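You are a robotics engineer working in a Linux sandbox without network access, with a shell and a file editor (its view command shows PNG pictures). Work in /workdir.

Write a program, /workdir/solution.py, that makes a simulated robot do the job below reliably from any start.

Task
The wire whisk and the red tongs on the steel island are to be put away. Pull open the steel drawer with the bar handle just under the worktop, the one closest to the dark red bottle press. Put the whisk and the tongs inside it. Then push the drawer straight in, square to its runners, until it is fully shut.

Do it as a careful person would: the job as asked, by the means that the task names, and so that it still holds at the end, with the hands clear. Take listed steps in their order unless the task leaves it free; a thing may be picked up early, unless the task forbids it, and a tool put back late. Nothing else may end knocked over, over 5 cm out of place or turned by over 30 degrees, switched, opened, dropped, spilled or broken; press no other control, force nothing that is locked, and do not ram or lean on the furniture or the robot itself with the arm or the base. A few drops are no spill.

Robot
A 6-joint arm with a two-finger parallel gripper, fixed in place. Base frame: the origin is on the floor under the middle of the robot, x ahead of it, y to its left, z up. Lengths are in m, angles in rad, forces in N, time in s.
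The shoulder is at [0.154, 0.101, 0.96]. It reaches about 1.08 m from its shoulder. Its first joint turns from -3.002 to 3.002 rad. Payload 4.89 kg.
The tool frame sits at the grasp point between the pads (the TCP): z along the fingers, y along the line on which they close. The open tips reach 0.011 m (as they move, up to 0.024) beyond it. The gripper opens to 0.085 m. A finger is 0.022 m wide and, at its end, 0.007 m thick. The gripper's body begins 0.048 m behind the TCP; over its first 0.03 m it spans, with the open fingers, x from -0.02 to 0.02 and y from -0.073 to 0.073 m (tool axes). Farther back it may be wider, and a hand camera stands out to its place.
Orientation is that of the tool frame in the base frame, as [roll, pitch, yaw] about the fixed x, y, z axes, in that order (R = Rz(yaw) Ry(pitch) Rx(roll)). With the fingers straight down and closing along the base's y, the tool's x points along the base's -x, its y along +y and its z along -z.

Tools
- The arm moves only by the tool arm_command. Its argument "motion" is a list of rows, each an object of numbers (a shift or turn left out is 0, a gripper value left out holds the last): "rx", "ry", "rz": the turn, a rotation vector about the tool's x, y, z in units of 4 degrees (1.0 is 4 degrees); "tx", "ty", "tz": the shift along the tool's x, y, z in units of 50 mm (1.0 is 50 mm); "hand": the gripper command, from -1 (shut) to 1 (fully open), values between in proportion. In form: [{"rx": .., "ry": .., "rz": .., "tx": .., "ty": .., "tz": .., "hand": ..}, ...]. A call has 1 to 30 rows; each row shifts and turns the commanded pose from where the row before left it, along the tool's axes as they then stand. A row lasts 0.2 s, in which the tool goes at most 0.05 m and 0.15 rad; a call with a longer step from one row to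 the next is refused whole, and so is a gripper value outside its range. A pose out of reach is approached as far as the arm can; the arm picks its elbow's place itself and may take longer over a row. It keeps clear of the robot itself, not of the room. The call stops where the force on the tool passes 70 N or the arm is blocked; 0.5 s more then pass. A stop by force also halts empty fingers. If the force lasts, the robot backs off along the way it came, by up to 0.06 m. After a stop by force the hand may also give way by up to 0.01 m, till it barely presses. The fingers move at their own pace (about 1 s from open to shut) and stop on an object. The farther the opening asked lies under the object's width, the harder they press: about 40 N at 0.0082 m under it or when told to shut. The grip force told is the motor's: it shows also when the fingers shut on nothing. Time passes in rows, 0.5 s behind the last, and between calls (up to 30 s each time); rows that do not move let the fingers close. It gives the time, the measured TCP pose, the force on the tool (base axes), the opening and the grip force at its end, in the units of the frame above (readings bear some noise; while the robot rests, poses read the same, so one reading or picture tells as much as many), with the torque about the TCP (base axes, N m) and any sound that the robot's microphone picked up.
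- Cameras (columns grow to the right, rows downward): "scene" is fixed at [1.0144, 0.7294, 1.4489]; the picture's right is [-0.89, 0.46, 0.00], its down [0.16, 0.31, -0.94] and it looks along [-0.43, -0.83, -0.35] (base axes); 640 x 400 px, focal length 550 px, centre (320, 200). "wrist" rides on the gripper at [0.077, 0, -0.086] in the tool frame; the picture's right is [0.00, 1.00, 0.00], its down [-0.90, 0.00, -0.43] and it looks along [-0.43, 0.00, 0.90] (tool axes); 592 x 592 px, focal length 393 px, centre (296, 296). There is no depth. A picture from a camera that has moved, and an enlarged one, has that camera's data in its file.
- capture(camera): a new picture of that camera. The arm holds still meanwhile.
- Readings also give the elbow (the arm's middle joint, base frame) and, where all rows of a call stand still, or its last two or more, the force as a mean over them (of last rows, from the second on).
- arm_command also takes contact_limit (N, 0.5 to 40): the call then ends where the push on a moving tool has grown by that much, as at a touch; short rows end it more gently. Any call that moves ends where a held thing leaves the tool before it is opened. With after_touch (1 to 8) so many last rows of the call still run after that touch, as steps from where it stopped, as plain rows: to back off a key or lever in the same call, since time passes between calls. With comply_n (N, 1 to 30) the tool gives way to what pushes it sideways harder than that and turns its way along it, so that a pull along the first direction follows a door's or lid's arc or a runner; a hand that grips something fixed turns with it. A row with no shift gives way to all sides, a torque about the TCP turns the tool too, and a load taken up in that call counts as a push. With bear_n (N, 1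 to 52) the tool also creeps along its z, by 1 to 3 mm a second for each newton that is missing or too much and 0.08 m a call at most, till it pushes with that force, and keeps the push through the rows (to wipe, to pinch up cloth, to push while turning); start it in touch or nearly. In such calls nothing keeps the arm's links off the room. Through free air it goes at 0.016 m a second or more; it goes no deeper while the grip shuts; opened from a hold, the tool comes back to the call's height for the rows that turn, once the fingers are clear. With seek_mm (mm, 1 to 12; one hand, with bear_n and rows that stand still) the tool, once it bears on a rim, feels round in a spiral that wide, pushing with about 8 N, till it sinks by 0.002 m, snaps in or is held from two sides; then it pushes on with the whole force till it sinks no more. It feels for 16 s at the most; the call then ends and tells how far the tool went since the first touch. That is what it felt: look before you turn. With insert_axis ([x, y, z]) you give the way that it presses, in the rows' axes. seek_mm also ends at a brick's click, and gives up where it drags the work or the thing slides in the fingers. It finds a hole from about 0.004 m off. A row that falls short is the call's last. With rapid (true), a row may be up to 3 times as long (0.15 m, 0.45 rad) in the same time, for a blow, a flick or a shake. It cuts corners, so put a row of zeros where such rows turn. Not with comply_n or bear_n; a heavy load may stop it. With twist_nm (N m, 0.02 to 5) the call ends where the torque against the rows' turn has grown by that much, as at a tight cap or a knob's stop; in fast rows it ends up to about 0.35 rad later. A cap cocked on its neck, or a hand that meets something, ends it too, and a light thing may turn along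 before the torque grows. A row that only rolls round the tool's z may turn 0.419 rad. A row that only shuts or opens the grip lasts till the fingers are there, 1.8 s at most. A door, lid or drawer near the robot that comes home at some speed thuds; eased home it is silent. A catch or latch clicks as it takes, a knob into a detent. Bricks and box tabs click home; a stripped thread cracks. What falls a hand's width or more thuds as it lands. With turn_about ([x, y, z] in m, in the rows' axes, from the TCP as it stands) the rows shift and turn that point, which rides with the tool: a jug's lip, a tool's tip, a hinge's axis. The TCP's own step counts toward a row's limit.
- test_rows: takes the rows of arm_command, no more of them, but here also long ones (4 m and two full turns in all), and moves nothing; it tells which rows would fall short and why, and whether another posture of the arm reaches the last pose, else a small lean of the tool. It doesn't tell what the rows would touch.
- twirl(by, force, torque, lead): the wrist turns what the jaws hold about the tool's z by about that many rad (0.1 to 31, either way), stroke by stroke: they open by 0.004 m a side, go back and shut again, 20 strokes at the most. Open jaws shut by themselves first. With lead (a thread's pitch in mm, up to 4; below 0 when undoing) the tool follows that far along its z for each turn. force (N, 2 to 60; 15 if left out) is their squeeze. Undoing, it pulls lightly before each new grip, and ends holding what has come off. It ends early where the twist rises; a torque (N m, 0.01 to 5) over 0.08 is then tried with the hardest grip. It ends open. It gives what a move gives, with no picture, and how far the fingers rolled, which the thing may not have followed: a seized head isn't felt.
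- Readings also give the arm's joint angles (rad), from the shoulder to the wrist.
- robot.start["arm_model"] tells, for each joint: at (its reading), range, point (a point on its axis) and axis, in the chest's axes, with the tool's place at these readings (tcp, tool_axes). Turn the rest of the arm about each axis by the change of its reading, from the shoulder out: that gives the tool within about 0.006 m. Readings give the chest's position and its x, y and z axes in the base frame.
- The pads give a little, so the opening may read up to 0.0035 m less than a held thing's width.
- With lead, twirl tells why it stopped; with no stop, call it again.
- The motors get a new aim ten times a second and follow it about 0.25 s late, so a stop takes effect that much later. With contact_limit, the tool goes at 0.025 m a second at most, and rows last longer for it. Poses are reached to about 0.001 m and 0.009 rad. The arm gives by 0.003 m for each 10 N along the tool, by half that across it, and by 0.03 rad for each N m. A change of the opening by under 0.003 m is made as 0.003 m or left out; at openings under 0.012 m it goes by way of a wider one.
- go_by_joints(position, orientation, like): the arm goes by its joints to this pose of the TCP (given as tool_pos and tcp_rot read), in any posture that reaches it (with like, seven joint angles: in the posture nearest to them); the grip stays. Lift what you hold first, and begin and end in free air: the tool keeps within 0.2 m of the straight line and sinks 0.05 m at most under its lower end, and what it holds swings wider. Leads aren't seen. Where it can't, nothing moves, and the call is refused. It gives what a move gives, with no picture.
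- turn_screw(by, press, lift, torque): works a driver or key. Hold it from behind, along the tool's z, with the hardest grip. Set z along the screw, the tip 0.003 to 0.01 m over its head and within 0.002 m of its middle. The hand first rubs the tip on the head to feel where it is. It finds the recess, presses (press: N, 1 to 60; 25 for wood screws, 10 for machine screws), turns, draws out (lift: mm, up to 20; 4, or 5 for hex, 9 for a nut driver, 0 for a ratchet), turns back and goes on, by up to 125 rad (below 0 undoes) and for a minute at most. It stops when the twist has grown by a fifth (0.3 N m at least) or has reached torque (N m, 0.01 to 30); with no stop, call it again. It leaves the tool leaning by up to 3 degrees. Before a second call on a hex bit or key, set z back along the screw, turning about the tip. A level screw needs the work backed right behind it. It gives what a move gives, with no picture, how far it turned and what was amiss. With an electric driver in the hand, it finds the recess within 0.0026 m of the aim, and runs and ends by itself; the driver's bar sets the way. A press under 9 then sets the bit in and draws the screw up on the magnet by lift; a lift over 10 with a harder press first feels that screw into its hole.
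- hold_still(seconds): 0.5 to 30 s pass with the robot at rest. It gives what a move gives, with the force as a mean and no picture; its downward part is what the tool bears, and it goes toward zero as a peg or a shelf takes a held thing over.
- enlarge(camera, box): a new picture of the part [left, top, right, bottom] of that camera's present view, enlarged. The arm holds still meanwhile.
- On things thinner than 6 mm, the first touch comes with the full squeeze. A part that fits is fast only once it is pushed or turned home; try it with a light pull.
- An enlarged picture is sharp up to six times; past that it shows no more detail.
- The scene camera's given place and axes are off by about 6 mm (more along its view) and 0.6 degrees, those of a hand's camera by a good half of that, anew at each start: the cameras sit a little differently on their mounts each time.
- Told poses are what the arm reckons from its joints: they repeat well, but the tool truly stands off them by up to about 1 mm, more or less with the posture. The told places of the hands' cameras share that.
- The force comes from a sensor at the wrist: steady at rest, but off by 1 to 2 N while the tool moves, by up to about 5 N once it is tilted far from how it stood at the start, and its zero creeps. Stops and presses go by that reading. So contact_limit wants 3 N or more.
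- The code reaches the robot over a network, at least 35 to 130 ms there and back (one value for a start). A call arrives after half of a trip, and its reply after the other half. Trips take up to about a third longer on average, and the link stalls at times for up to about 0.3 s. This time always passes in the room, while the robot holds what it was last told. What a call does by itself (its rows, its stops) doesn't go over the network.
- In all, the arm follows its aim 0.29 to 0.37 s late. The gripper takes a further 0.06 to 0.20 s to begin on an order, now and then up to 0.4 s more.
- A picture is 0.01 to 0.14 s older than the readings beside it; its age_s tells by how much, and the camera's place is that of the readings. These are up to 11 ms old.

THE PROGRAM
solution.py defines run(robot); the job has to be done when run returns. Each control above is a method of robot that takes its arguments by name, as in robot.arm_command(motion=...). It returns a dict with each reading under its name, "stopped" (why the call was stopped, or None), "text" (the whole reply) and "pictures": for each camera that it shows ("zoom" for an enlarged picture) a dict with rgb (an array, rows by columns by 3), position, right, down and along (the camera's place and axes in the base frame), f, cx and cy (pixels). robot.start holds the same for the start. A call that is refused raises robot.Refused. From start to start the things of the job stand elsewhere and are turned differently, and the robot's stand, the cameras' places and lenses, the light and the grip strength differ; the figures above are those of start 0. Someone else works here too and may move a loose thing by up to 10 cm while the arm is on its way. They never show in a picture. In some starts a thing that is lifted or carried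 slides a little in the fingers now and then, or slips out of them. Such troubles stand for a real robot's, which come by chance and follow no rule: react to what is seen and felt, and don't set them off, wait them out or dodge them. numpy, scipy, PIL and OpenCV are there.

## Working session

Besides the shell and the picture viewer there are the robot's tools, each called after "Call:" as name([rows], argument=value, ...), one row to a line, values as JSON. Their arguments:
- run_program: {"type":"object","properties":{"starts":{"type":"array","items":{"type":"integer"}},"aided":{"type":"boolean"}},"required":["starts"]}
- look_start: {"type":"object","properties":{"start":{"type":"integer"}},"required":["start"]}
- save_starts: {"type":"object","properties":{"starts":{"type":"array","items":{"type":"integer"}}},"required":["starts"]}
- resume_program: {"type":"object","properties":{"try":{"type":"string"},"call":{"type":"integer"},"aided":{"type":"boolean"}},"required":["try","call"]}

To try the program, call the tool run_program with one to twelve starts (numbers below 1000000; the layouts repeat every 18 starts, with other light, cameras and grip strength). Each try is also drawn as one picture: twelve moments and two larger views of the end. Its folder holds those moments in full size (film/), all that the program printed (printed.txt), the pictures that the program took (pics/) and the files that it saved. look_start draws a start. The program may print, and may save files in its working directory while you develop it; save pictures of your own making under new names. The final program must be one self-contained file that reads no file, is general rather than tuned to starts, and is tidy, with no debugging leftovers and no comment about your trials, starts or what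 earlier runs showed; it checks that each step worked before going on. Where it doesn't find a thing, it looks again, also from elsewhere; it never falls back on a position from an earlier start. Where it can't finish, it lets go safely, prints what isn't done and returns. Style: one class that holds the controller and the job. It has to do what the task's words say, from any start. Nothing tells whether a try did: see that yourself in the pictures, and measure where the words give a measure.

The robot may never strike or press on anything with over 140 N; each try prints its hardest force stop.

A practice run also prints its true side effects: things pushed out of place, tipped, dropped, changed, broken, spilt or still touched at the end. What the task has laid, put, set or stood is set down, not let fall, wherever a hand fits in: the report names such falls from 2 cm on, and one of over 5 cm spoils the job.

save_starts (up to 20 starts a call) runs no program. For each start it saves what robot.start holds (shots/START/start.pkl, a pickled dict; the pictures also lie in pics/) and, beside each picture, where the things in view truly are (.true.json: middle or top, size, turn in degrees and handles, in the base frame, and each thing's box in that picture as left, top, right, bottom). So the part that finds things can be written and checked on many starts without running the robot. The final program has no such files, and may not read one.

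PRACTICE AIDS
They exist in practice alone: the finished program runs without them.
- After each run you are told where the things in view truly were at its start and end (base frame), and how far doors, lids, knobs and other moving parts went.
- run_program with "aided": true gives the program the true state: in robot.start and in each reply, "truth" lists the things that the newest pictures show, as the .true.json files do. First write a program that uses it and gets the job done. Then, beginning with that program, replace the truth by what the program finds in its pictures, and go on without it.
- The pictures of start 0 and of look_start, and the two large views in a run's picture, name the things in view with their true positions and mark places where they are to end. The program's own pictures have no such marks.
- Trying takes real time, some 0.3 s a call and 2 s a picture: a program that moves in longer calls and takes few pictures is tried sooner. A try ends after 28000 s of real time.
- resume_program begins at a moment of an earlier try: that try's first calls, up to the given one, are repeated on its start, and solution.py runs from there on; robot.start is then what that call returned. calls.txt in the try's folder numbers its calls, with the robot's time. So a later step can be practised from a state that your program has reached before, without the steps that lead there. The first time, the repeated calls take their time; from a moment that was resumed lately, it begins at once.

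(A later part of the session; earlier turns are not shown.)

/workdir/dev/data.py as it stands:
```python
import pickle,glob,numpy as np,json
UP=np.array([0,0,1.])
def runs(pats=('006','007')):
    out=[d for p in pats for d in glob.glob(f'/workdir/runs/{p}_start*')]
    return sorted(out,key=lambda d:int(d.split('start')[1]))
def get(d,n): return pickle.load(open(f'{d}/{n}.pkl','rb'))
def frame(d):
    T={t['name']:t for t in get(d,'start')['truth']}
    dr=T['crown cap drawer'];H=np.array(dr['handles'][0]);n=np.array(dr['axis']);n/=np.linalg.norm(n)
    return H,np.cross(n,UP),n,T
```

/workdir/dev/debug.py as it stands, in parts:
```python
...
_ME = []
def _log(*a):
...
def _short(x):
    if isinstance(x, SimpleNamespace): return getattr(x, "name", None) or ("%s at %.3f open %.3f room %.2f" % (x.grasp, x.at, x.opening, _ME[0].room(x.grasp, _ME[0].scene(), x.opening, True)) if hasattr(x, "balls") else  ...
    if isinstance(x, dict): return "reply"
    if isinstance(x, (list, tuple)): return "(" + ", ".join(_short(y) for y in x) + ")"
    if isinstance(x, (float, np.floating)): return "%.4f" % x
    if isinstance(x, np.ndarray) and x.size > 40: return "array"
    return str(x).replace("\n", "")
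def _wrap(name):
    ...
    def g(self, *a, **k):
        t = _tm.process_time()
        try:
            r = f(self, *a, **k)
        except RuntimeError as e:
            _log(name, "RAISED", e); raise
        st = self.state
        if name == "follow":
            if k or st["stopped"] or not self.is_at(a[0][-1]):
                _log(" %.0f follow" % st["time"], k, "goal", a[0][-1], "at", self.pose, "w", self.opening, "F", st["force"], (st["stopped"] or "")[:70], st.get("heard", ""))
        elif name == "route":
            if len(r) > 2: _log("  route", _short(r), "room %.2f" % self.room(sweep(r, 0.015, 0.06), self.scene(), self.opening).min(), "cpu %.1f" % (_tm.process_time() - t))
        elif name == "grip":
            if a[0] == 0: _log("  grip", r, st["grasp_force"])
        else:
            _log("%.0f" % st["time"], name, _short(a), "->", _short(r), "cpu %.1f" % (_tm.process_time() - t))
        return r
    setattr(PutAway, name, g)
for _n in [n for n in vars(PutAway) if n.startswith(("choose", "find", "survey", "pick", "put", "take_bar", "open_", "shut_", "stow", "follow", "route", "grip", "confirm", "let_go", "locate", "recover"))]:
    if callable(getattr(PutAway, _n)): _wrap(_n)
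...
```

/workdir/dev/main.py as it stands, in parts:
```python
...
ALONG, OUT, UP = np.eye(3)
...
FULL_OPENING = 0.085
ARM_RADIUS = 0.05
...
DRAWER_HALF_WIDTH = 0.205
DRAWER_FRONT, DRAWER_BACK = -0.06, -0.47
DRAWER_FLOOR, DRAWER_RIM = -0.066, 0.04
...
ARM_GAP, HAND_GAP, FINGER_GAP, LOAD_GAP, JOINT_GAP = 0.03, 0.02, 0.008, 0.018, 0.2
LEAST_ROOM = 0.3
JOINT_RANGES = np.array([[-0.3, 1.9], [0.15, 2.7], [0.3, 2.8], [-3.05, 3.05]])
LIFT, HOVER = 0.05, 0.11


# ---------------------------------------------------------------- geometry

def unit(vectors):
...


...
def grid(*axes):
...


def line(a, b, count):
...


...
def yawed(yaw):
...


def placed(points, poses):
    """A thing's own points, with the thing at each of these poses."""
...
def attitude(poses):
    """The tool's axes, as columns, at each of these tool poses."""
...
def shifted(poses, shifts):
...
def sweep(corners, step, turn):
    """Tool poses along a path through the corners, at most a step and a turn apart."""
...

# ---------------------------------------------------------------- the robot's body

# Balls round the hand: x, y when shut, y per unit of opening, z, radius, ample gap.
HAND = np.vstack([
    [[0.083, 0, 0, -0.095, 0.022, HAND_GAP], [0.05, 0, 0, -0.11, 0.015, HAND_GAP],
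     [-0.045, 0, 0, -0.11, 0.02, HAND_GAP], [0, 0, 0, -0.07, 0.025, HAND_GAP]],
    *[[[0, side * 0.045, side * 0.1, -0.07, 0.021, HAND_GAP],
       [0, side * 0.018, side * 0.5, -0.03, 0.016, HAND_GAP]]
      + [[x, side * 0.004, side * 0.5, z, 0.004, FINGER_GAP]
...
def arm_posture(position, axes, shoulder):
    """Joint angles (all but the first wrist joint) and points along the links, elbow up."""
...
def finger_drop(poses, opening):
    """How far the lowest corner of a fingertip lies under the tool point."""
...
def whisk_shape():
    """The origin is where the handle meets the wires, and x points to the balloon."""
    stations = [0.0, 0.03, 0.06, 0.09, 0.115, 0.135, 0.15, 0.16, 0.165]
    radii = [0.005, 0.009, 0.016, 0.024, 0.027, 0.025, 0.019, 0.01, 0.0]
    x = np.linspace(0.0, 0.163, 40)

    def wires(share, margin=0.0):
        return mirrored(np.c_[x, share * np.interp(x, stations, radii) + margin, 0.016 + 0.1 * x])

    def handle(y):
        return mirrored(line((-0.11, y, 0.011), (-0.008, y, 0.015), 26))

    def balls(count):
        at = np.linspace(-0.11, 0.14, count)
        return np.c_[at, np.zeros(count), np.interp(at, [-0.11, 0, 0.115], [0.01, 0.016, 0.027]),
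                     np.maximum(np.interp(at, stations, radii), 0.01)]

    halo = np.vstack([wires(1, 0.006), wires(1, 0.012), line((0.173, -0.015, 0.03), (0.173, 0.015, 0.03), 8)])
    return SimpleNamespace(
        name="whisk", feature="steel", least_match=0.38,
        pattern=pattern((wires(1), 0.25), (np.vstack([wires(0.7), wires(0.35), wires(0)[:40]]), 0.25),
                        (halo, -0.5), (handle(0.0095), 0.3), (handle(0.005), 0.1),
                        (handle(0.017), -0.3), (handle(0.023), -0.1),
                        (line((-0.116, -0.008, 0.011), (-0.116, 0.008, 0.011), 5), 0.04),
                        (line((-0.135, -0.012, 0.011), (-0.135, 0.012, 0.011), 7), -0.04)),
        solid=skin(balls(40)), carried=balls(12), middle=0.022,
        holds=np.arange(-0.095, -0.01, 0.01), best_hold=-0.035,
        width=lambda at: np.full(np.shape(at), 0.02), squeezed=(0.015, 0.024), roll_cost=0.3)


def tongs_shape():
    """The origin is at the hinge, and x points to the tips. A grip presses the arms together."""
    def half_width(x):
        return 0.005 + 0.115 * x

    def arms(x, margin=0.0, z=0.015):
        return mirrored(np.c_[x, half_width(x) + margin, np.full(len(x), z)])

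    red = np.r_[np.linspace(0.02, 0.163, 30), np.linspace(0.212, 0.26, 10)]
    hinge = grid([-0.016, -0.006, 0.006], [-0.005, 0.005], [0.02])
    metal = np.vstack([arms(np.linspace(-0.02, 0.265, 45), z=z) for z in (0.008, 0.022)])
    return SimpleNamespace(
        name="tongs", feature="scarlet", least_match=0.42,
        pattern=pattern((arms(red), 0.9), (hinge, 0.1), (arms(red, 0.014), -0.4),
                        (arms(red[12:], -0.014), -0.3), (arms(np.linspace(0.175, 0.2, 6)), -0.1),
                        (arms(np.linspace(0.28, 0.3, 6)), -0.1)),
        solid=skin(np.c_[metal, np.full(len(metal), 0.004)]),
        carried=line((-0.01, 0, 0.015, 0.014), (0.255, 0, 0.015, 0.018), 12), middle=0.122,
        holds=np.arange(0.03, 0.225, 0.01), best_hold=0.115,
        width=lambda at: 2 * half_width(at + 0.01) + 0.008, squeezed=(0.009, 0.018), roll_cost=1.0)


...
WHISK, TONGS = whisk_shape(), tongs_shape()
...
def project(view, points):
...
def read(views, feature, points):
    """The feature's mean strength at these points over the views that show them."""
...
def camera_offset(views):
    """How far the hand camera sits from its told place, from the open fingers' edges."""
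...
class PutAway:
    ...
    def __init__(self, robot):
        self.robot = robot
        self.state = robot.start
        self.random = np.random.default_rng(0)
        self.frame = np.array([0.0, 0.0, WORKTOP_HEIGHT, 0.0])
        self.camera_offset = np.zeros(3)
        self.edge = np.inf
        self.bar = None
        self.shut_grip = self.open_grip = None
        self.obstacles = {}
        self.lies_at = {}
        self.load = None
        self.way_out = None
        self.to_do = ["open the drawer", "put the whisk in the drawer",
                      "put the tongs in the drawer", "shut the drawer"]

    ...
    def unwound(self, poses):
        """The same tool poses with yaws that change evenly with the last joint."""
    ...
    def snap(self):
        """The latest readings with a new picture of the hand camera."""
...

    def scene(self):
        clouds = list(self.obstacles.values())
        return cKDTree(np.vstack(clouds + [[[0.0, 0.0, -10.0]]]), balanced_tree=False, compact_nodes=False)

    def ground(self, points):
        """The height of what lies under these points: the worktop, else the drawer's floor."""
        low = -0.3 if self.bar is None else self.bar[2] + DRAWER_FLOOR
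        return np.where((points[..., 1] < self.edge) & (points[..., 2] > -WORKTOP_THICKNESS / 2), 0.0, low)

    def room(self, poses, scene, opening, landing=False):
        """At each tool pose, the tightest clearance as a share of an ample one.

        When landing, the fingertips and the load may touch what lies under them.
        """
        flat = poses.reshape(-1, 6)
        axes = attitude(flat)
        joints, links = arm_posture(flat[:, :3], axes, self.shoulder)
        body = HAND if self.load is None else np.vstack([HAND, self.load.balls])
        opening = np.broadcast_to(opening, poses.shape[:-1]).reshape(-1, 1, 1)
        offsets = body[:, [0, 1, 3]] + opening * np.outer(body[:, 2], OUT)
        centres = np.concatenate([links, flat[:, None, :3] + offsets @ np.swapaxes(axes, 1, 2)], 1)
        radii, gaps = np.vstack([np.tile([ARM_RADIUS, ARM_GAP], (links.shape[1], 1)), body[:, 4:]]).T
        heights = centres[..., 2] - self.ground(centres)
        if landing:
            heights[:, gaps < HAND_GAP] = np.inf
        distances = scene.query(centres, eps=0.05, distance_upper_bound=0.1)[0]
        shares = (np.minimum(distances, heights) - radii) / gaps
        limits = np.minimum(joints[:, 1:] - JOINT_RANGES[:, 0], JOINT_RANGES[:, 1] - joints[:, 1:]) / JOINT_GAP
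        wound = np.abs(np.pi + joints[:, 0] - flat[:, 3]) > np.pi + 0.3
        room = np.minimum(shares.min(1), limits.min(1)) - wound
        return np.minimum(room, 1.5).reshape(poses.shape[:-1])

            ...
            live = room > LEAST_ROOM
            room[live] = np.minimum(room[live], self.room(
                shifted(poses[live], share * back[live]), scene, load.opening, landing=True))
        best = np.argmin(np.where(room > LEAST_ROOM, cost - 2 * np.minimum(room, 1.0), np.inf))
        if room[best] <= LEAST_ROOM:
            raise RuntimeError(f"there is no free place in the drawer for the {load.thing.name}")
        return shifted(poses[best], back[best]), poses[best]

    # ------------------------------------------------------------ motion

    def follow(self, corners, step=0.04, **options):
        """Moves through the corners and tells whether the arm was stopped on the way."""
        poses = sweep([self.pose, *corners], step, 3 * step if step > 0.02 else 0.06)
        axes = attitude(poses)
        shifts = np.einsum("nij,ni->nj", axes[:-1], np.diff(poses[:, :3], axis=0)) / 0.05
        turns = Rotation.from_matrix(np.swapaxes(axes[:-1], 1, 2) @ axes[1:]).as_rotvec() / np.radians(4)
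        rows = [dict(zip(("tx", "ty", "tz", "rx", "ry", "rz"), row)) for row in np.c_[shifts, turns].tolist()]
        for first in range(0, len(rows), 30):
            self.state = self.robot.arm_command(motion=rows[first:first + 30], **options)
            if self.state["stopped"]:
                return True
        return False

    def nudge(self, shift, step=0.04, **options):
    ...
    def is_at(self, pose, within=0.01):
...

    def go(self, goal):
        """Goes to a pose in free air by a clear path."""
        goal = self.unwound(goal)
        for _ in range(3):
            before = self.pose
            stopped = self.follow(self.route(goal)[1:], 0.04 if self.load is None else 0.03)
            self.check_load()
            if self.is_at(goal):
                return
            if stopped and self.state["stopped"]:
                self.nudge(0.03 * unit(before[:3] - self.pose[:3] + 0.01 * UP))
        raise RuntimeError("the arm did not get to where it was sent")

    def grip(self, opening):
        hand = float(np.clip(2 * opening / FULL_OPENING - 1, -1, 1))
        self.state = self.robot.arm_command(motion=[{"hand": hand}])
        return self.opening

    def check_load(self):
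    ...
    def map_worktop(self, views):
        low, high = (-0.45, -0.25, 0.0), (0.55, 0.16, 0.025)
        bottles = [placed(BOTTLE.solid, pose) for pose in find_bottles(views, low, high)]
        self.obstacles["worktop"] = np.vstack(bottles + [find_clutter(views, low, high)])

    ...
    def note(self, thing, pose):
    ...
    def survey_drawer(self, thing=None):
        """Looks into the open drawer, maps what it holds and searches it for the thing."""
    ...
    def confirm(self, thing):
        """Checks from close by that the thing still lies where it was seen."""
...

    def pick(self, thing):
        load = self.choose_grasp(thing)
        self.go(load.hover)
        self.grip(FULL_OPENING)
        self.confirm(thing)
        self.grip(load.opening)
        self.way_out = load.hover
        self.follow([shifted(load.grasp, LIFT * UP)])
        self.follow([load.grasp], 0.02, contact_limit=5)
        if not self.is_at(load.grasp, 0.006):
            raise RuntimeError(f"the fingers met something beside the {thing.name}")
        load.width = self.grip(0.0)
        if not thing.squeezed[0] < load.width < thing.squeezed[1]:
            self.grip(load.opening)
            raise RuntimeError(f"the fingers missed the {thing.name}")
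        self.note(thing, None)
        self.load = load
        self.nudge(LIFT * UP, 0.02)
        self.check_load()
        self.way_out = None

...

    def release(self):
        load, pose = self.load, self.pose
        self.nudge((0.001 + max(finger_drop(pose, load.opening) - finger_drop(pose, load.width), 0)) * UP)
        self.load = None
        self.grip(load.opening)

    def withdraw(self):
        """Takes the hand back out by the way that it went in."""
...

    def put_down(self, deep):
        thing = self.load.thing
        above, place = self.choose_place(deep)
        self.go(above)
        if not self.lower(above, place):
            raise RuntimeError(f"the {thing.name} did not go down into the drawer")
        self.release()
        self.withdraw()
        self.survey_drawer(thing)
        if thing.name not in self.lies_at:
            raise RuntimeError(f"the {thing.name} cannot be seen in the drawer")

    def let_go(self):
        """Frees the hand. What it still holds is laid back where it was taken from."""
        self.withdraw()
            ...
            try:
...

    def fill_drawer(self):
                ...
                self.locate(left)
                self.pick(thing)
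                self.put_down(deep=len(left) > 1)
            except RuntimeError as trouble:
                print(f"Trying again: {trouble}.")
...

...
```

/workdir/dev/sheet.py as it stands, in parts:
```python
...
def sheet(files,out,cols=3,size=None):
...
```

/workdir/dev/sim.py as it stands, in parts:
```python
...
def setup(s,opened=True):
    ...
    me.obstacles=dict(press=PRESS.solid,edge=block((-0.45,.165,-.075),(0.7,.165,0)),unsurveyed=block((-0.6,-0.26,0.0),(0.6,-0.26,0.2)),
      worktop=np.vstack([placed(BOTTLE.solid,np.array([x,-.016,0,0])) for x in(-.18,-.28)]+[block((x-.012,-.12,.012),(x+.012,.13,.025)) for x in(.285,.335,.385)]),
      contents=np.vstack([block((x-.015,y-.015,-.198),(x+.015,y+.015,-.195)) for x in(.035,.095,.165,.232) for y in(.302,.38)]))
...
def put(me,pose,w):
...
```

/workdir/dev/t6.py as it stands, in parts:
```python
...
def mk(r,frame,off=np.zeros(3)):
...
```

```bash
cd /workdir && python3 - <<'EOF'
s=open('dev/main.py').read()
def rep(a,b,n=1):
    global s
    assert s.count(a)==n,(a,s.count(a))
    s=s.replace(a,b)
def cut(a,b,new):
    global s
    i=s.index(a); j=s.index(b,i); s=s[:i]+new+s[j:]
rep('''LIFT, HOVER = 0.05, 0.11
''','''LIFT, HOVER = 0.05, 0.11

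# Makes turns and shifts of the tool comparable.
POSE_SCALE = np.array([1, 1, 1, 0.15, 0.15, 0.15])
''')
rep('''# ---------------------------------------------------------------- the robot's body
''','''# ---------------------------------------------------------------- path search

def span(moves):
    return np.linalg.norm(moves * POSE_SCALE, axis=-1)


def connect(ends, is_free, random):
    """A chain of free poses between the ends, from two random trees that grow till they meet."""
    low = ends.min(0) - [0.2, 0.1, 0.0, 1.8, 0.4, 0.15]
    high = ends.max(0) + [0.15, 0.1, 0.22, 1.8, 0.4, 0.15]
    nodes, parents = [ends[:1], ends[1:]], [[0], [0]]

    def chain(tree, node):
        return [nodes[tree][node]] + (chain(tree, parents[tree][node]) if node else [])

    for own, other in [(0, 1), (1, 0)] * 120:
        tree = cKDTree(nodes[own] * POSE_SCALE)
        closest = np.argsort(tree.query(nodes[other] * POSE_SCALE)[0])[:100]
        partners = random.choice(closest, 15)
        targets = np.vstack([nodes[other][partners], random.uniform(low, high, (60, 6))])
        distance, near = tree.query(targets * POSE_SCALE)
        starts = nodes[own][near]
        steps = (targets - starts) * np.minimum(1, 0.05 / (distance + 1e-9))[:, None]
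        steps[15:] *= random.random((60, 6)) < 0.7
        free = is_free(line(starts, starts + steps, 5)[1:]).all(0)
        for met in np.flatnonzero(free[:15] & (distance[:15] < 0.05))[:1]:
            path = np.array(chain(own, near[met])[::-1] + chain(other, partners[met]))
            return path[::-1] if own else path
        nodes[own] = np.vstack([nodes[own], (starts + steps)[free]])
        parents[own].extend(near[free])
    return None


def prune(path, is_free):
    """Leaves out the corners that a straight move can skip."""
    kept = [0]
    while kept[-1] < len(path) - 1:
        reachable = (i for i in range(len(path) - 1, kept[-1] + 1, -1)
                     if is_free(sweep(path[[kept[-1], i]], 0.012, 0.06)).all())
        kept.append(next(reachable, kept[-1] + 1))
    return path[kept]


def polish(path, penalty, spread, random):
    """Moves a path's corners, by the cross-entropy method, to make it short and its penalty low."""
    best = mean = path
    spread = np.outer(np.r_[0, np.full(len(path) - 2, spread), 0], [1, 1, 0.6, 6, 2, 1])
    for _ in range(12):
        paths = np.concatenate([[best], random.normal(mean, spread, (100, *path.shape))])
        counts = (span(np.diff(mean, axis=0)) / 0.025).astype(int) + 3
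        poses = np.concatenate([line(paths[:, i], paths[:, i + 1], n)[1:] for i, n in enumerate(counts)])
        legs, penalties = span(np.diff(paths, axis=1)), penalty(poses)
        elite = paths[np.argsort((legs + legs**2).sum(1) + penalties.max(0) + 2 * penalties.mean(0))[:12]]
        best, mean, spread = elite[0], elite.mean(0), 0.4 * spread + 0.6 * elite.std(0)
    return best


# ---------------------------------------------------------------- the robot's body
''')
cut('    def scene(self):','    def ground(','''    def scene(self, without=None):
        """Search trees of the obstacles, and of the plan view of the worktop's loose things."""
        def tree(points):
            return cKDTree(points, balanced_tree=False, compact_nodes=False)

        clouds = [cloud for name, cloud in self.obstacles.items() if name != without]
        return SimpleNamespace(solid=tree(np.vstack(clouds)), loose=tree(self.obstacles["loose"][:, :2]))

''')
rep('self.obstacles = {}','self.obstacles = {"loose": np.empty((0, 3))}')
rep('self.obstacles["worktop"]','self.obstacles["loose"]')
cut('    def room(','    # ------------------------------------------------------------ motion','''    def room(self, poses, scene, opening, load=None, landing=False):
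        """At each tool pose, the tightest clearance as a share of an ample one.

        When landing, the fingertips and the load may touch what lies under them. Otherwise the
        load has to be where it could slip: over the worktop or the drawer, and over nothing loose.
        """
        flat = poses.reshape(-1, 6)
        axes = attitude(flat)
        joints, links = arm_posture(flat[:, :3], axes, self.shoulder)
        body = HAND if load is None else np.vstack([HAND, load.balls])
        opening = np.broadcast_to(opening, poses.shape[:-1]).reshape(-1, 1, 1)
        offsets = body[:, [0, 1, 3]] + opening * np.outer(body[:, 2], OUT)
        centres = np.concatenate([links, flat[:, None, :3] + offsets @ np.swapaxes(axes, 1, 2)], 1)
        radii, gaps = np.vstack([np.tile([ARM_RADIUS, ARM_GAP], (links.shape[1], 1)), body[:, 4:]]).T
        heights = centres[..., 2] - self.ground(centres)
        if landing:
            heights[:, gaps < HAND_GAP] = np.inf
        distances = np.minimum(heights, scene.solid.query(centres, eps=0.05, distance_upper_bound=0.1)[0])
        shares = [(distances - radii) / gaps, (joints[:, 1:] - JOINT_RANGES[:, 0]) / JOINT_GAP,
                  (JOINT_RANGES[:, 1] - joints[:, 1:]) / JOINT_GAP,
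                  (3.4 - np.abs(np.pi + joints[:, :1] - flat[:, 3:4])) / JOINT_GAP]
        if load is not None and not landing:
            carried = centres[:, -len(load.balls):]
            beside = scene.loose.query(carried[..., :2], distance_upper_bound=0.06)[0]
            x, y, _ = carried.mean(1).T
            in_drawer = np.minimum(DRAWER_HALF_WIDTH - np.abs(x - self.bar[0]), self.bar[1] + DRAWER_FRONT - y)
            shares += [(beside - load.balls[:, 4]) / LOAD_GAP, np.maximum(in_drawer, self.edge - y)[:, None] / 0.08]
        return np.minimum(np.hstack(shares).min(1), 1.5).reshape(poses.shape[:-1])

    def route(self, start, goal, opening, load=None):
        """The corners of a clear path, or None. A load is kept low."""
        scene, ends = self.scene(load and load.thing.name), np.array([start, goal])
        room_at_ends = self.room(ends, scene, opening, load)

        def lack(poses, wanted):
            """How much room is missing. Near a tight end of the path less is asked for."""
            near_ends = (room_at_ends - 0.15 + 4 * span(poses[..., None, :] - ends)).min(-1)
            return np.maximum(np.minimum(wanted, near_ends) - self.room(poses, scene, opening, load), 0)

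        def penalty(poses):
            return 2 * lack(poses, 1.2) + (load is not None) * np.maximum(poses[..., 2] - 0.08, 0)

        def is_clear(path, wanted):
            return not lack(sweep(path, 0.012, 0.06), wanted).any()

        if is_clear(ends, 0.8):
            return ends
        path = line(start, goal, 4)
        path[1:-1, 2] = ends[:, 2].max()
        path = polish(path, penalty, 0.06, self.random)
        if is_clear(path, 0.8):
            return path
        for wanted in (0.8, 0.55, LEAST_ROOM):
            def is_free(poses):
                return lack(poses, wanted) == 0

            path = connect(ends, is_free, self.random)
            if path is not None:
                path = prune(path, is_free)
                smooth = polish(path, penalty, 0.012, self.random)
                return smooth if is_clear(smooth, wanted - 0.05) else path
        return None

    def grasps(self, thing):
        """The best way to grasp the thing with the hand either way round, the better one first."""
        pose = self.lies_at[thing.name]
        at, flip, roll, pitch, gap = grid(thing.holds, [0, np.pi], np.radians(np.arange(-20, 21, 5)),
                                          np.radians(np.arange(-35, 36, 7)), [0.005, 0.008, 0.012]).T
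        opening = np.minimum(thing.width(at) + 2 * gap, FULL_OPENING)
        poses = np.c_[placed(np.outer(at, ALONG) + HOLD_HEIGHT * UP, pose), pose[3] + flip, roll, pitch]
        height = 0.002 + np.maximum(finger_drop(poses, opening), finger_drop(poses, 0.02))
        fingers = attitude(poses)[..., 2]
        depth = (HOLD_HEIGHT - height) / fingers[:, 2]
        poses = self.unwound(shifted(poses, -depth[:, None] * fingers))
        scene, room = self.scene(), np.full(len(poses), np.inf)
        for rise in (0.0, HOVER, 0.02, LIFT):
            live = room > LEAST_ROOM
            room[live] = np.minimum(room[live], self.room(
                shifted(poses[live], rise * UP), scene,
                FULL_OPENING if rise == HOVER else opening[live], landing=True))
        cost = (25 * np.abs(at - thing.balance) + 1.5 * np.abs(roll) + 0.5 * np.abs(pitch) - 30 * gap
                + 0.05 * np.abs(poses[:, 3] - self.pose[3]) - 2 * np.minimum(room, 1.2))
        ranked = [i for i in np.argsort(cost) if room[i] > LEAST_ROOM]
        for i in ranked[:1] + [i for i in ranked if flip[i] != flip[ranked[0]]][:1]:
            to_hand = attitude(np.r_[0, 0, 0, flip[i], 0, pitch[i]])
            x, y, z = ((thing.carried[:, :3] - [at[i], 0, HOLD_HEIGHT]) @ to_hand + depth[i] * UP).T
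            yield SimpleNamespace(
                thing=thing, grasp=poses[i], opening=opening[i], width=sum(thing.squeezed) / 2, at=at[i],
                balls=np.c_[x, y, np.zeros_like(x), z, thing.carried[:, 3], np.full_like(x, LOAD_GAP)],
                middle=np.array([x.mean(), y.mean(), z.mean()]))

    def free_place(self, load, deep):
        """Tool poses above and on a free place where the load lies across the drawer, or None."""
        side, y, yaw, roll = grid([-0.02, 0, 0.02], np.arange(self.edge - 0.04, self.bar[1] - 0.08, 0.006),
                                  np.radians([-8, 0, 8, 172, 180, 188]), np.radians(np.arange(-35, 36, 7))).T
        poses = np.c_[self.bar[0] + side, y, np.zeros_like(y), yaw, roll, np.full_like(y, load.grasp[5])]
        poses[:, :2] -= (attitude(poses) @ load.middle)[:, :2]
        poses[:, 2] = self.bar[2] + DRAWER_FLOOR + 0.002 + finger_drop(poses, load.width)
        poses = self.unwound(poses)
        back = -attitude(poses * [1, 1, 1, 1, 1, 0])[..., 2]
        back *= ((LIFT + 0.03 - poses[:, 2]) / back[:, 2])[:, None]
        scene, room = self.scene(load.thing.name), np.full(len(poses), np.inf)
        for share in (0.0, 0.5, 1.0, 0.1, 0.2, 0.3, 0.4, 0.6, 0.7, 0.85):
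            live = room > LEAST_ROOM
            room[live] = np.minimum(room[live], self.room(
                shifted(poses[live], share * back[live]), scene, load.opening, load, landing=True))
        cost = (load.thing.roll_cost * np.abs(roll) + 3 * np.abs(side) + 0.5 * np.abs(np.sin(yaw))
                + (12 if deep else 1) * y + 0.08 * np.abs(poses[:, 3] - load.grasp[3]) - 2 * np.minimum(room, 1))
        best = np.argmin(np.where(room > LEAST_ROOM, cost, np.inf))
        return (shifted(poses[best], back[best]), poses[best]) if room[best] > LEAST_ROOM else None

    def plan(self, thing, deep):
        """How to grasp the thing, where to lay it and the path between."""
        for load in self.grasps(thing):
            place = self.free_place(load, deep)
            if place is not None:
                above, load.place = place
                load.path = self.route(shifted(load.grasp, LIFT * UP), above, load.width, load)
                if load.path is not None:
                    return load
        raise RuntimeError(f"there is no room to take the {thing.name} to the drawer")

''')
rep("LIFT, HOVER = 0.05, 0.11","HOLD_HEIGHT, LIFT, HOVER = 0.013, 0.05, 0.11")
rep("best_hold=-0.035","balance=-0.03"); rep("best_hold=0.115","balance=0.115")
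rep("holds=np.arange(-0.095, -0.01, 0.01)","holds=np.arange(-0.09, -0.015, 0.01)")
rep("holds=np.arange(0.03, 0.225, 0.01)","holds=np.arange(0.035, 0.2, 0.01)")
rep(" middle=0.022,",""); rep(" middle=0.122,","")
cut('    def go(self, goal):','    def grip(','''    def go(self, goal):
        """Goes to a pose in free air by a clear path."""
        goal = self.unwound(goal)
        for _ in range(3):
            before = self.pose
            path = self.route(before, goal, self.opening, self.load)
            if path is None:
                break
            stopped = self.follow(path[1:], 0.04 if self.load is None else 0.025)
            self.check_load()
            if self.is_at(goal):
                return
            if stopped:
                self.nudge(0.03 * unit(before[:3] - self.pose[:3] + 0.01 * UP))
        raise RuntimeError("the arm found no way to where it had to go")

''')
rep("poses = sweep([self.pose, *corners], step, 3 * step if step > 0.02 else 0.06)","poses = sweep([self.pose, *np.repeat(corners, 2, axis=0)[:-1]], step, max(3.5 * step, 0.05))")
cut('    def pick(self, thing):','    def release(','''    def pick(self, load):
        thing, hover = load.thing, shifted(load.grasp, HOVER * UP)
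        self.go(hover)
        self.grip(FULL_OPENING)
        self.confirm(thing)
        self.grip(load.opening)
        self.way_out = hover
        self.follow([shifted(load.grasp, 0.065 * UP)])
        self.follow([load.grasp], 0.02, contact_limit=5)
        if not self.is_at(load.grasp, 0.006):
            raise RuntimeError(f"the fingers met something beside the {thing.name}")
        self.snap()
        load.width = self.grip(0.0)
        if not thing.squeezed[0] < load.width < thing.squeezed[1]:
            self.grip(load.opening)
            raise RuntimeError(f"the fingers missed the {thing.name}")
        self.note(thing, None)
        self.load = load
        self.nudge(LIFT * UP, 0.02)
        self.check_load()
        self.way_out = None

    def lower(self, above, place):
        """Takes the load down from above to its place, and tells whether it rests there.

        If it has tipped in the fingers, one end touches first: the hand then tips to level it.
        """
        back = (above - place)[:3] / (above - place)[2]
        self.way_out = above
        if above[2] - place[2] > 0.16:
            self.follow([shifted(place, 0.16 * back)], 0.025)
        for _ in range(4):
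            self.check_load()
            self.nudge((place[2] - 0.012 - self.pose[2]) * back, 0.02, contact_limit=5)
            self.check_load()
            short = self.pose[2] - place[2]
            if short < 0.015:
                return True
            before = self.state["ft_torque"]
            self.nudge(-0.003 * back)
            twist = np.subtract(self.state["ft_torque"], before) @ yawed(self.frame[3]) @ attitude(self.pose)[:, 1]
            self.nudge(0.005 * back)
            low_end = np.max(np.sign(twist) * self.load.balls[:, 0])
            level = self.pose - [0, 0, 0, 0, 0, np.sign(twist) * min(short / low_end, 0.35)]
            if abs(twist) < 0.08 or abs(level[5]) > 0.9 or self.follow([level], 0.01, contact_limit=8):
                break
        return False

''')
cut('    def put_down(','    def let_go(','''    def put_down(self):
        load, thing = self.load, self.load.thing
        self.follow(load.path[1:], 0.025)
        self.check_load()
        if not self.is_at(load.path[-1]):
            self.go(load.path[-1])
        if not self.lower(load.path[-1], load.place):
            raise RuntimeError(f"the {thing.name} did not go down into the drawer")
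        self.release()
        self.withdraw()
        self.survey_drawer(thing)
        if thing.name not in self.lies_at:
            raise RuntimeError(f"the {thing.name} cannot be seen in the drawer")

''')
rep('''                self.pick(thing)
                self.put_down(deep=len(left) > 1)
''','''                self.pick(self.plan(thing, deep=len(left) > 1))
                self.put_down()
''')
open('dev/main.py','w').write(s)
d=open('dev/debug.py').read()
d=d.replace('''"%s at %.3f open %.3f room %.2f" % (x.grasp, x.at, x.opening, _ME[0].room(x.grasp, _ME[0].scene(), x.opening, True))''','''"%s at %.3f open %.3f place %s" % (x.grasp, x.at, x.opening, getattr(x, "place", ""))''')
d=d.replace('''            if len(r) > 2: _log("  route", _short(r), "room %.2f" % self.room(sweep(r, 0.015, 0.06), self.scene(), self.opening).min(), "cpu %.1f" % (_tm.process_time() - t))''','''            ld = a[3]
            if r is None: _log("  route NONE", a[0], a[1])
            elif len(r) > 2: _log("  route", len(r), _short(r[1:-1]) if ld else "", "room %.2f" % self.room(sweep(r, 0.015, 0.06), self.scene(ld and ld.thing.name), a[2], ld).min(), "cpu %.1f" % (_tm.process_time() - t))''')
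d=d.replace('("choose", "find", "survey", "pick", "put",','("plan", "lower", "find", "put",').replace('"confirm", "let_go", "locate", "recover"','"let_go"')
open('dev/debug.py','w').write(d)
EOF
sed -i 's/worktop=np.vstack/loose=np.vstack/' dev/sim.py
cd dev; cat > t10.py <<'EOF'
from sim import *
import sys
W1=np.array([-0.054,0.131,0.324,1.571,0,0.21])
for s in map(int,sys.argv[1:]):
    me=setup(s); put(me,W1,0.085)
    for th in(WHISK,TONGS):
        t=time.time()
        try: ld=me.plan(th,th is WHISK)
        except RuntimeError as e: print(s,e,time.time()-t); continue
        P=sweep(ld.path,0.012,0.06); rm=me.room(P,me.scene(th.name),ld.width,ld); t1=time.time()-t
        r=me.route(W1,shifted(ld.grasp,HOVER*UP),0.085)
        print(s,th.name,'at',round(ld.at,3),np.degrees(ld.grasp[3:]).round(),'room %.2f'%me.room(ld.grasp,me.scene(),ld.opening,None,True),'place',ld.place[:2],np.degrees(ld.place[3:5]).round(),'path',len(ld.path),'room %.2f zmax %.2f len %.2f cpu %.0f'%(rm.min(),P[:,2].max(),span(np.diff(P,axis=0)).sum(),t1),None if r is None else len(r))
        if len(ld.path)>4: print(ld.path)
        a=attitude(ld.place); c=ld.place[:3]+ld.balls[:,[0,1,3]]@a.T; d=c[-1]-c[0]; y=np.arctan2(d[1],d[0])
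        me.note(th,np.r_[(c[0]-yawed(y)@th.carried[0,:3])[:2],-0.201,y])
EOF
python3 t10.py 9 0 1 2 3 4 5 6 7 8 10 11 12 13 14 15 16 17
```

```text
9 whisk at -0.03 [270.  -5. -28.] room 1.23 place [0.114 0.22 ] [180.  28.] path 2 room 1.21 zmax 0.08 len 0.46 cpu 2 2
9 tongs at 0.095 [180. -20.  21.] room 0.84 place [0.134 0.341] [180.   0.] path 11 room 0.89 zmax 0.25 len 1.21 cpu 13 4
[[-0.043 -0.111  0.083  3.142 -0.349  0.367]
 [-0.061 -0.13   0.249  2.463 -0.297  0.415]
 [-0.085 -0.142  0.251  1.957 -0.397  0.498]
 [-0.103 -0.054  0.236  1.811 -0.371  0.413]
 [-0.101  0.013  0.202  1.901 -0.069  0.357]
 [-0.134  0.05   0.156  2.087 -0.132  0.348]
 [-0.178  0.065  0.125  2.368 -0.159  0.339]
 [-0.192  0.068  0.173  2.532 -0.267  0.362]
 [-0.155  0.09   0.16   3.045 -0.153  0.342]
 [-0.008  0.077  0.116  3.051 -0.125  0.417]
 [ 0.134  0.341  0.08   3.142  0.     0.367]]
0 whisk at -0.03 [270.  -5. -28.] room 1.21 place [0.114 0.22 ] [180.  28.] path 2 room 1.35 zmax 0.08 len 0.47 cpu 2 2
0 tongs at 0.115 [88. 15.  0.] room 1.20 place [0.137 0.271] [  0. -35.] path 2 room 0.19 zmax 0.08 len 0.46 cpu 2 2
1 whisk at -0.03 [97. 10. -7.] room 1.14 place [0.108 0.22 ] [172.  28.] path 4 room 1.34 zmax 0.08 len 0.35 cpu 3 2
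1 tongs at 0.115 [90. 15. 21.] room 1.34 place [0.13  0.341] [180.   0.] path 2 room 1.09 zmax 0.08 len 0.43 cpu 2 2
2 whisk at -0.03 [261. -10. -28.] room 1.36 place [0.114 0.221] [180.  28.] path 2 room 1.32 zmax 0.08 len 0.46 cpu 2 4
2 tongs at 0.115 [90. 15. 21.] room 1.34 place [0.13  0.341] [180.   0.] path 2 room 1.35 zmax 0.08 len 0.43 cpu 2 2
3 whisk at -0.03 [98.  5. 14.] room 1.15 place [0.191 0.22 ] [180.  28.] path 4 room 1.18 zmax 0.08 len 0.43 cpu 4 2
3 tongs at 0.115 [90. 15. 21.] room 1.34 place [0.13  0.341] [180.   0.] path 2 room 1.37 zmax 0.08 len 0.43 cpu 2 2
4 whisk at -0.03 [270.   0. -28.] room 1.28 place [0.113 0.214] [188.  28.] path 2 room 1.36 zmax 0.08 len 0.45 cpu 2 2
4 tongs at 0.115 [90. 15.  7.] room 1.21 place [0.135 0.335] [180. -21.] path 2 room 0.88 zmax 0.08 len 0.32 cpu 2 2
5 whisk at -0.03 [262.  -5. -28.] room 1.31 place [0.114 0.22 ] [180.  28.] path 2 room 1.23 zmax 0.08 len 0.46 cpu 2 2
5 tongs at 0.115 [90. 15. 21.] room 1.34 place [0.13  0.341] [180.   0.] path 2 room 1.37 zmax 0.08 len 0.43 cpu 2 2
6 whisk at -0.03 [90.  0. -7.] room 1.06 place [0.192 0.219] [  8. -28.] path 2 room 1.28 zmax 0.08 len 0.35 cpu 3 2
6 tongs at 0.115 [90. 15. 21.] room 1.34 place [0.13  0.341] [180.   0.] path 2 room 1.35 zmax 0.08 len 0.43 cpu 2 2
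7 whisk at -0.03 [270.   0. -21.] room 1.23 place [0.111 0.22 ] [180.  28.] path 2 room 1.23 zmax 0.08 len 0.47 cpu 2 2
7 there is no room to take the tongs to the drawer 2.768045663833618
8 whisk at -0.03 [272.  -5. -21.] room 1.27 place [0.111 0.22 ] [180.  28.] path 2 room 1.35 zmax 0.08 len 0.46 cpu 2 2
8 tongs at 0.115 [90. 15. 21.] room 1.34 place [0.13  0.341] [180.   0.] path 2 room 0.49 zmax 0.08 len 0.43 cpu 2 2
10 whisk at -0.03 [273.   0. -21.] room 1.47 place [0.111 0.22 ] [180.  28.] path 2 room 1.35 zmax 0.08 len 0.46 cpu 2 2
10 tongs at 0.115 [99. 15. 21.] room 1.25 place [0.135 0.341] [180.   0.] path 2 room 0.55 zmax 0.08 len 0.40 cpu 2 2
11 whisk at -0.03 [270.  -5. -28.] room 1.08 place [0.093 0.215] [188.  28.] path 2 room 1.34 zmax 0.08 len 0.46 cpu 2 2
11 there is no room to take the tongs to the drawer 3.0329489707946777
12 whisk at -0.03 [90. 10. 21.] room 0.97 place [0.112 0.221] [  0. -28.] path 2 room 1.28 zmax 0.08 len 0.47 cpu 2 2
12 tongs at 0.115 [89.  0. 14.] room 1.42 place [0.134 0.269] [180.  28.] path 2 room 0.73 zmax 0.08 len 0.47 cpu 2 2
13 whisk at -0.03 [270.  -5. -21.] room 1.17 place [0.111 0.22 ] [180.  28.] path 2 room 1.23 zmax 0.08 len 0.47 cpu 2 2
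13 tongs at 0.115 [93.  0.  0.] room 1.43 place [0.137 0.338] [180. -14.] path 2 room 0.83 zmax 0.08 len 0.32 cpu 2 2
14 whisk at -0.03 [270.   0. -21.] room 1.23 place [0.111 0.22 ] [180.  28.] path 2 room 1.23 zmax 0.08 len 0.47 cpu 2 2
14 there is no room to take the tongs to the drawer 2.7358620166778564
15 whisk at -0.03 [88.  0.  0.] room 0.64 place [0.194 0.207] [  8. -35.] path 2 room 1.02 zmax 0.08 len 0.40 cpu 2 2
15 tongs at 0.115 [90. 15. 28.] room 1.31 place [0.132 0.257] [0. 0.] path 2 room 1.07 zmax 0.08 len 0.36 cpu 2 2
16 whisk at -0.03 [272.   5. -28.] room 1.22 place [0.114 0.22 ] [180.  28.] path 2 room 1.35 zmax 0.08 len 0.47 cpu 2 2
16 tongs at 0.115 [90. 15. 21.] room 1.34 place [0.13  0.341] [180.   0.] path 2 room 1.09 zmax 0.08 len 0.43 cpu 2 2
17 whisk at -0.03 [268. -10. -21.] room 1.27 place [0.112 0.221] [180.  28.] path 2 room 1.32 zmax 0.08 len 0.46 cpu 2 4
17 tongs at 0.115 [90. 15. 21.] room 1.34 place [0.13  0.341] [180.   0.] path 2 room 1.37 zmax 0.08 len 0.43 cpu 2 2
```

```bash
cd /workdir/dev && cat > t11.py <<'EOF'
from t6 import *
from sheet import sheet
d='/workdir/runs/006_start2'
H,u,n,T=frame(d);fr=np.r_[H[:2],0.9,np.arctan2(u[1],u[0])]
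R=[get(d,k) for k in('w0','w1','w2')];off=camera_offset([mk(r,fr) for r in R]);S=[]
for k in('h1','h2','d1','d2'):
    r=get(d,k);v=mk(r,fr,off);im=cv2.resize(np.clip((r['pic']['rgb'][...,::-1]/255.)**0.6*255,0,255).astype(np.uint8),None,fx=1.35,fy=1.35,interpolation=cv2.INTER_CUBIC)
    for (y,z),c in(((-0.03,0),(0,0,255)),((-0.03,-0.035),(0,255,255)),((-0.03,-0.075),(255,0,255)),((-0.05,-0.075),(0,255,0)),((-0.07,-0.075),(255,128,0))):
        for p in project(v,line((-0.2,y,z),(0.2,y,z),21)): cv2.circle(im,tuple(np.clip((p+0.5)*1.35,-9,9999).astype(int)),2,c,-1)
    S.append(im)
sheet(S,'../pics/s1.png',2)
EOF
python3 t11.py
```

```text
(no output)
```

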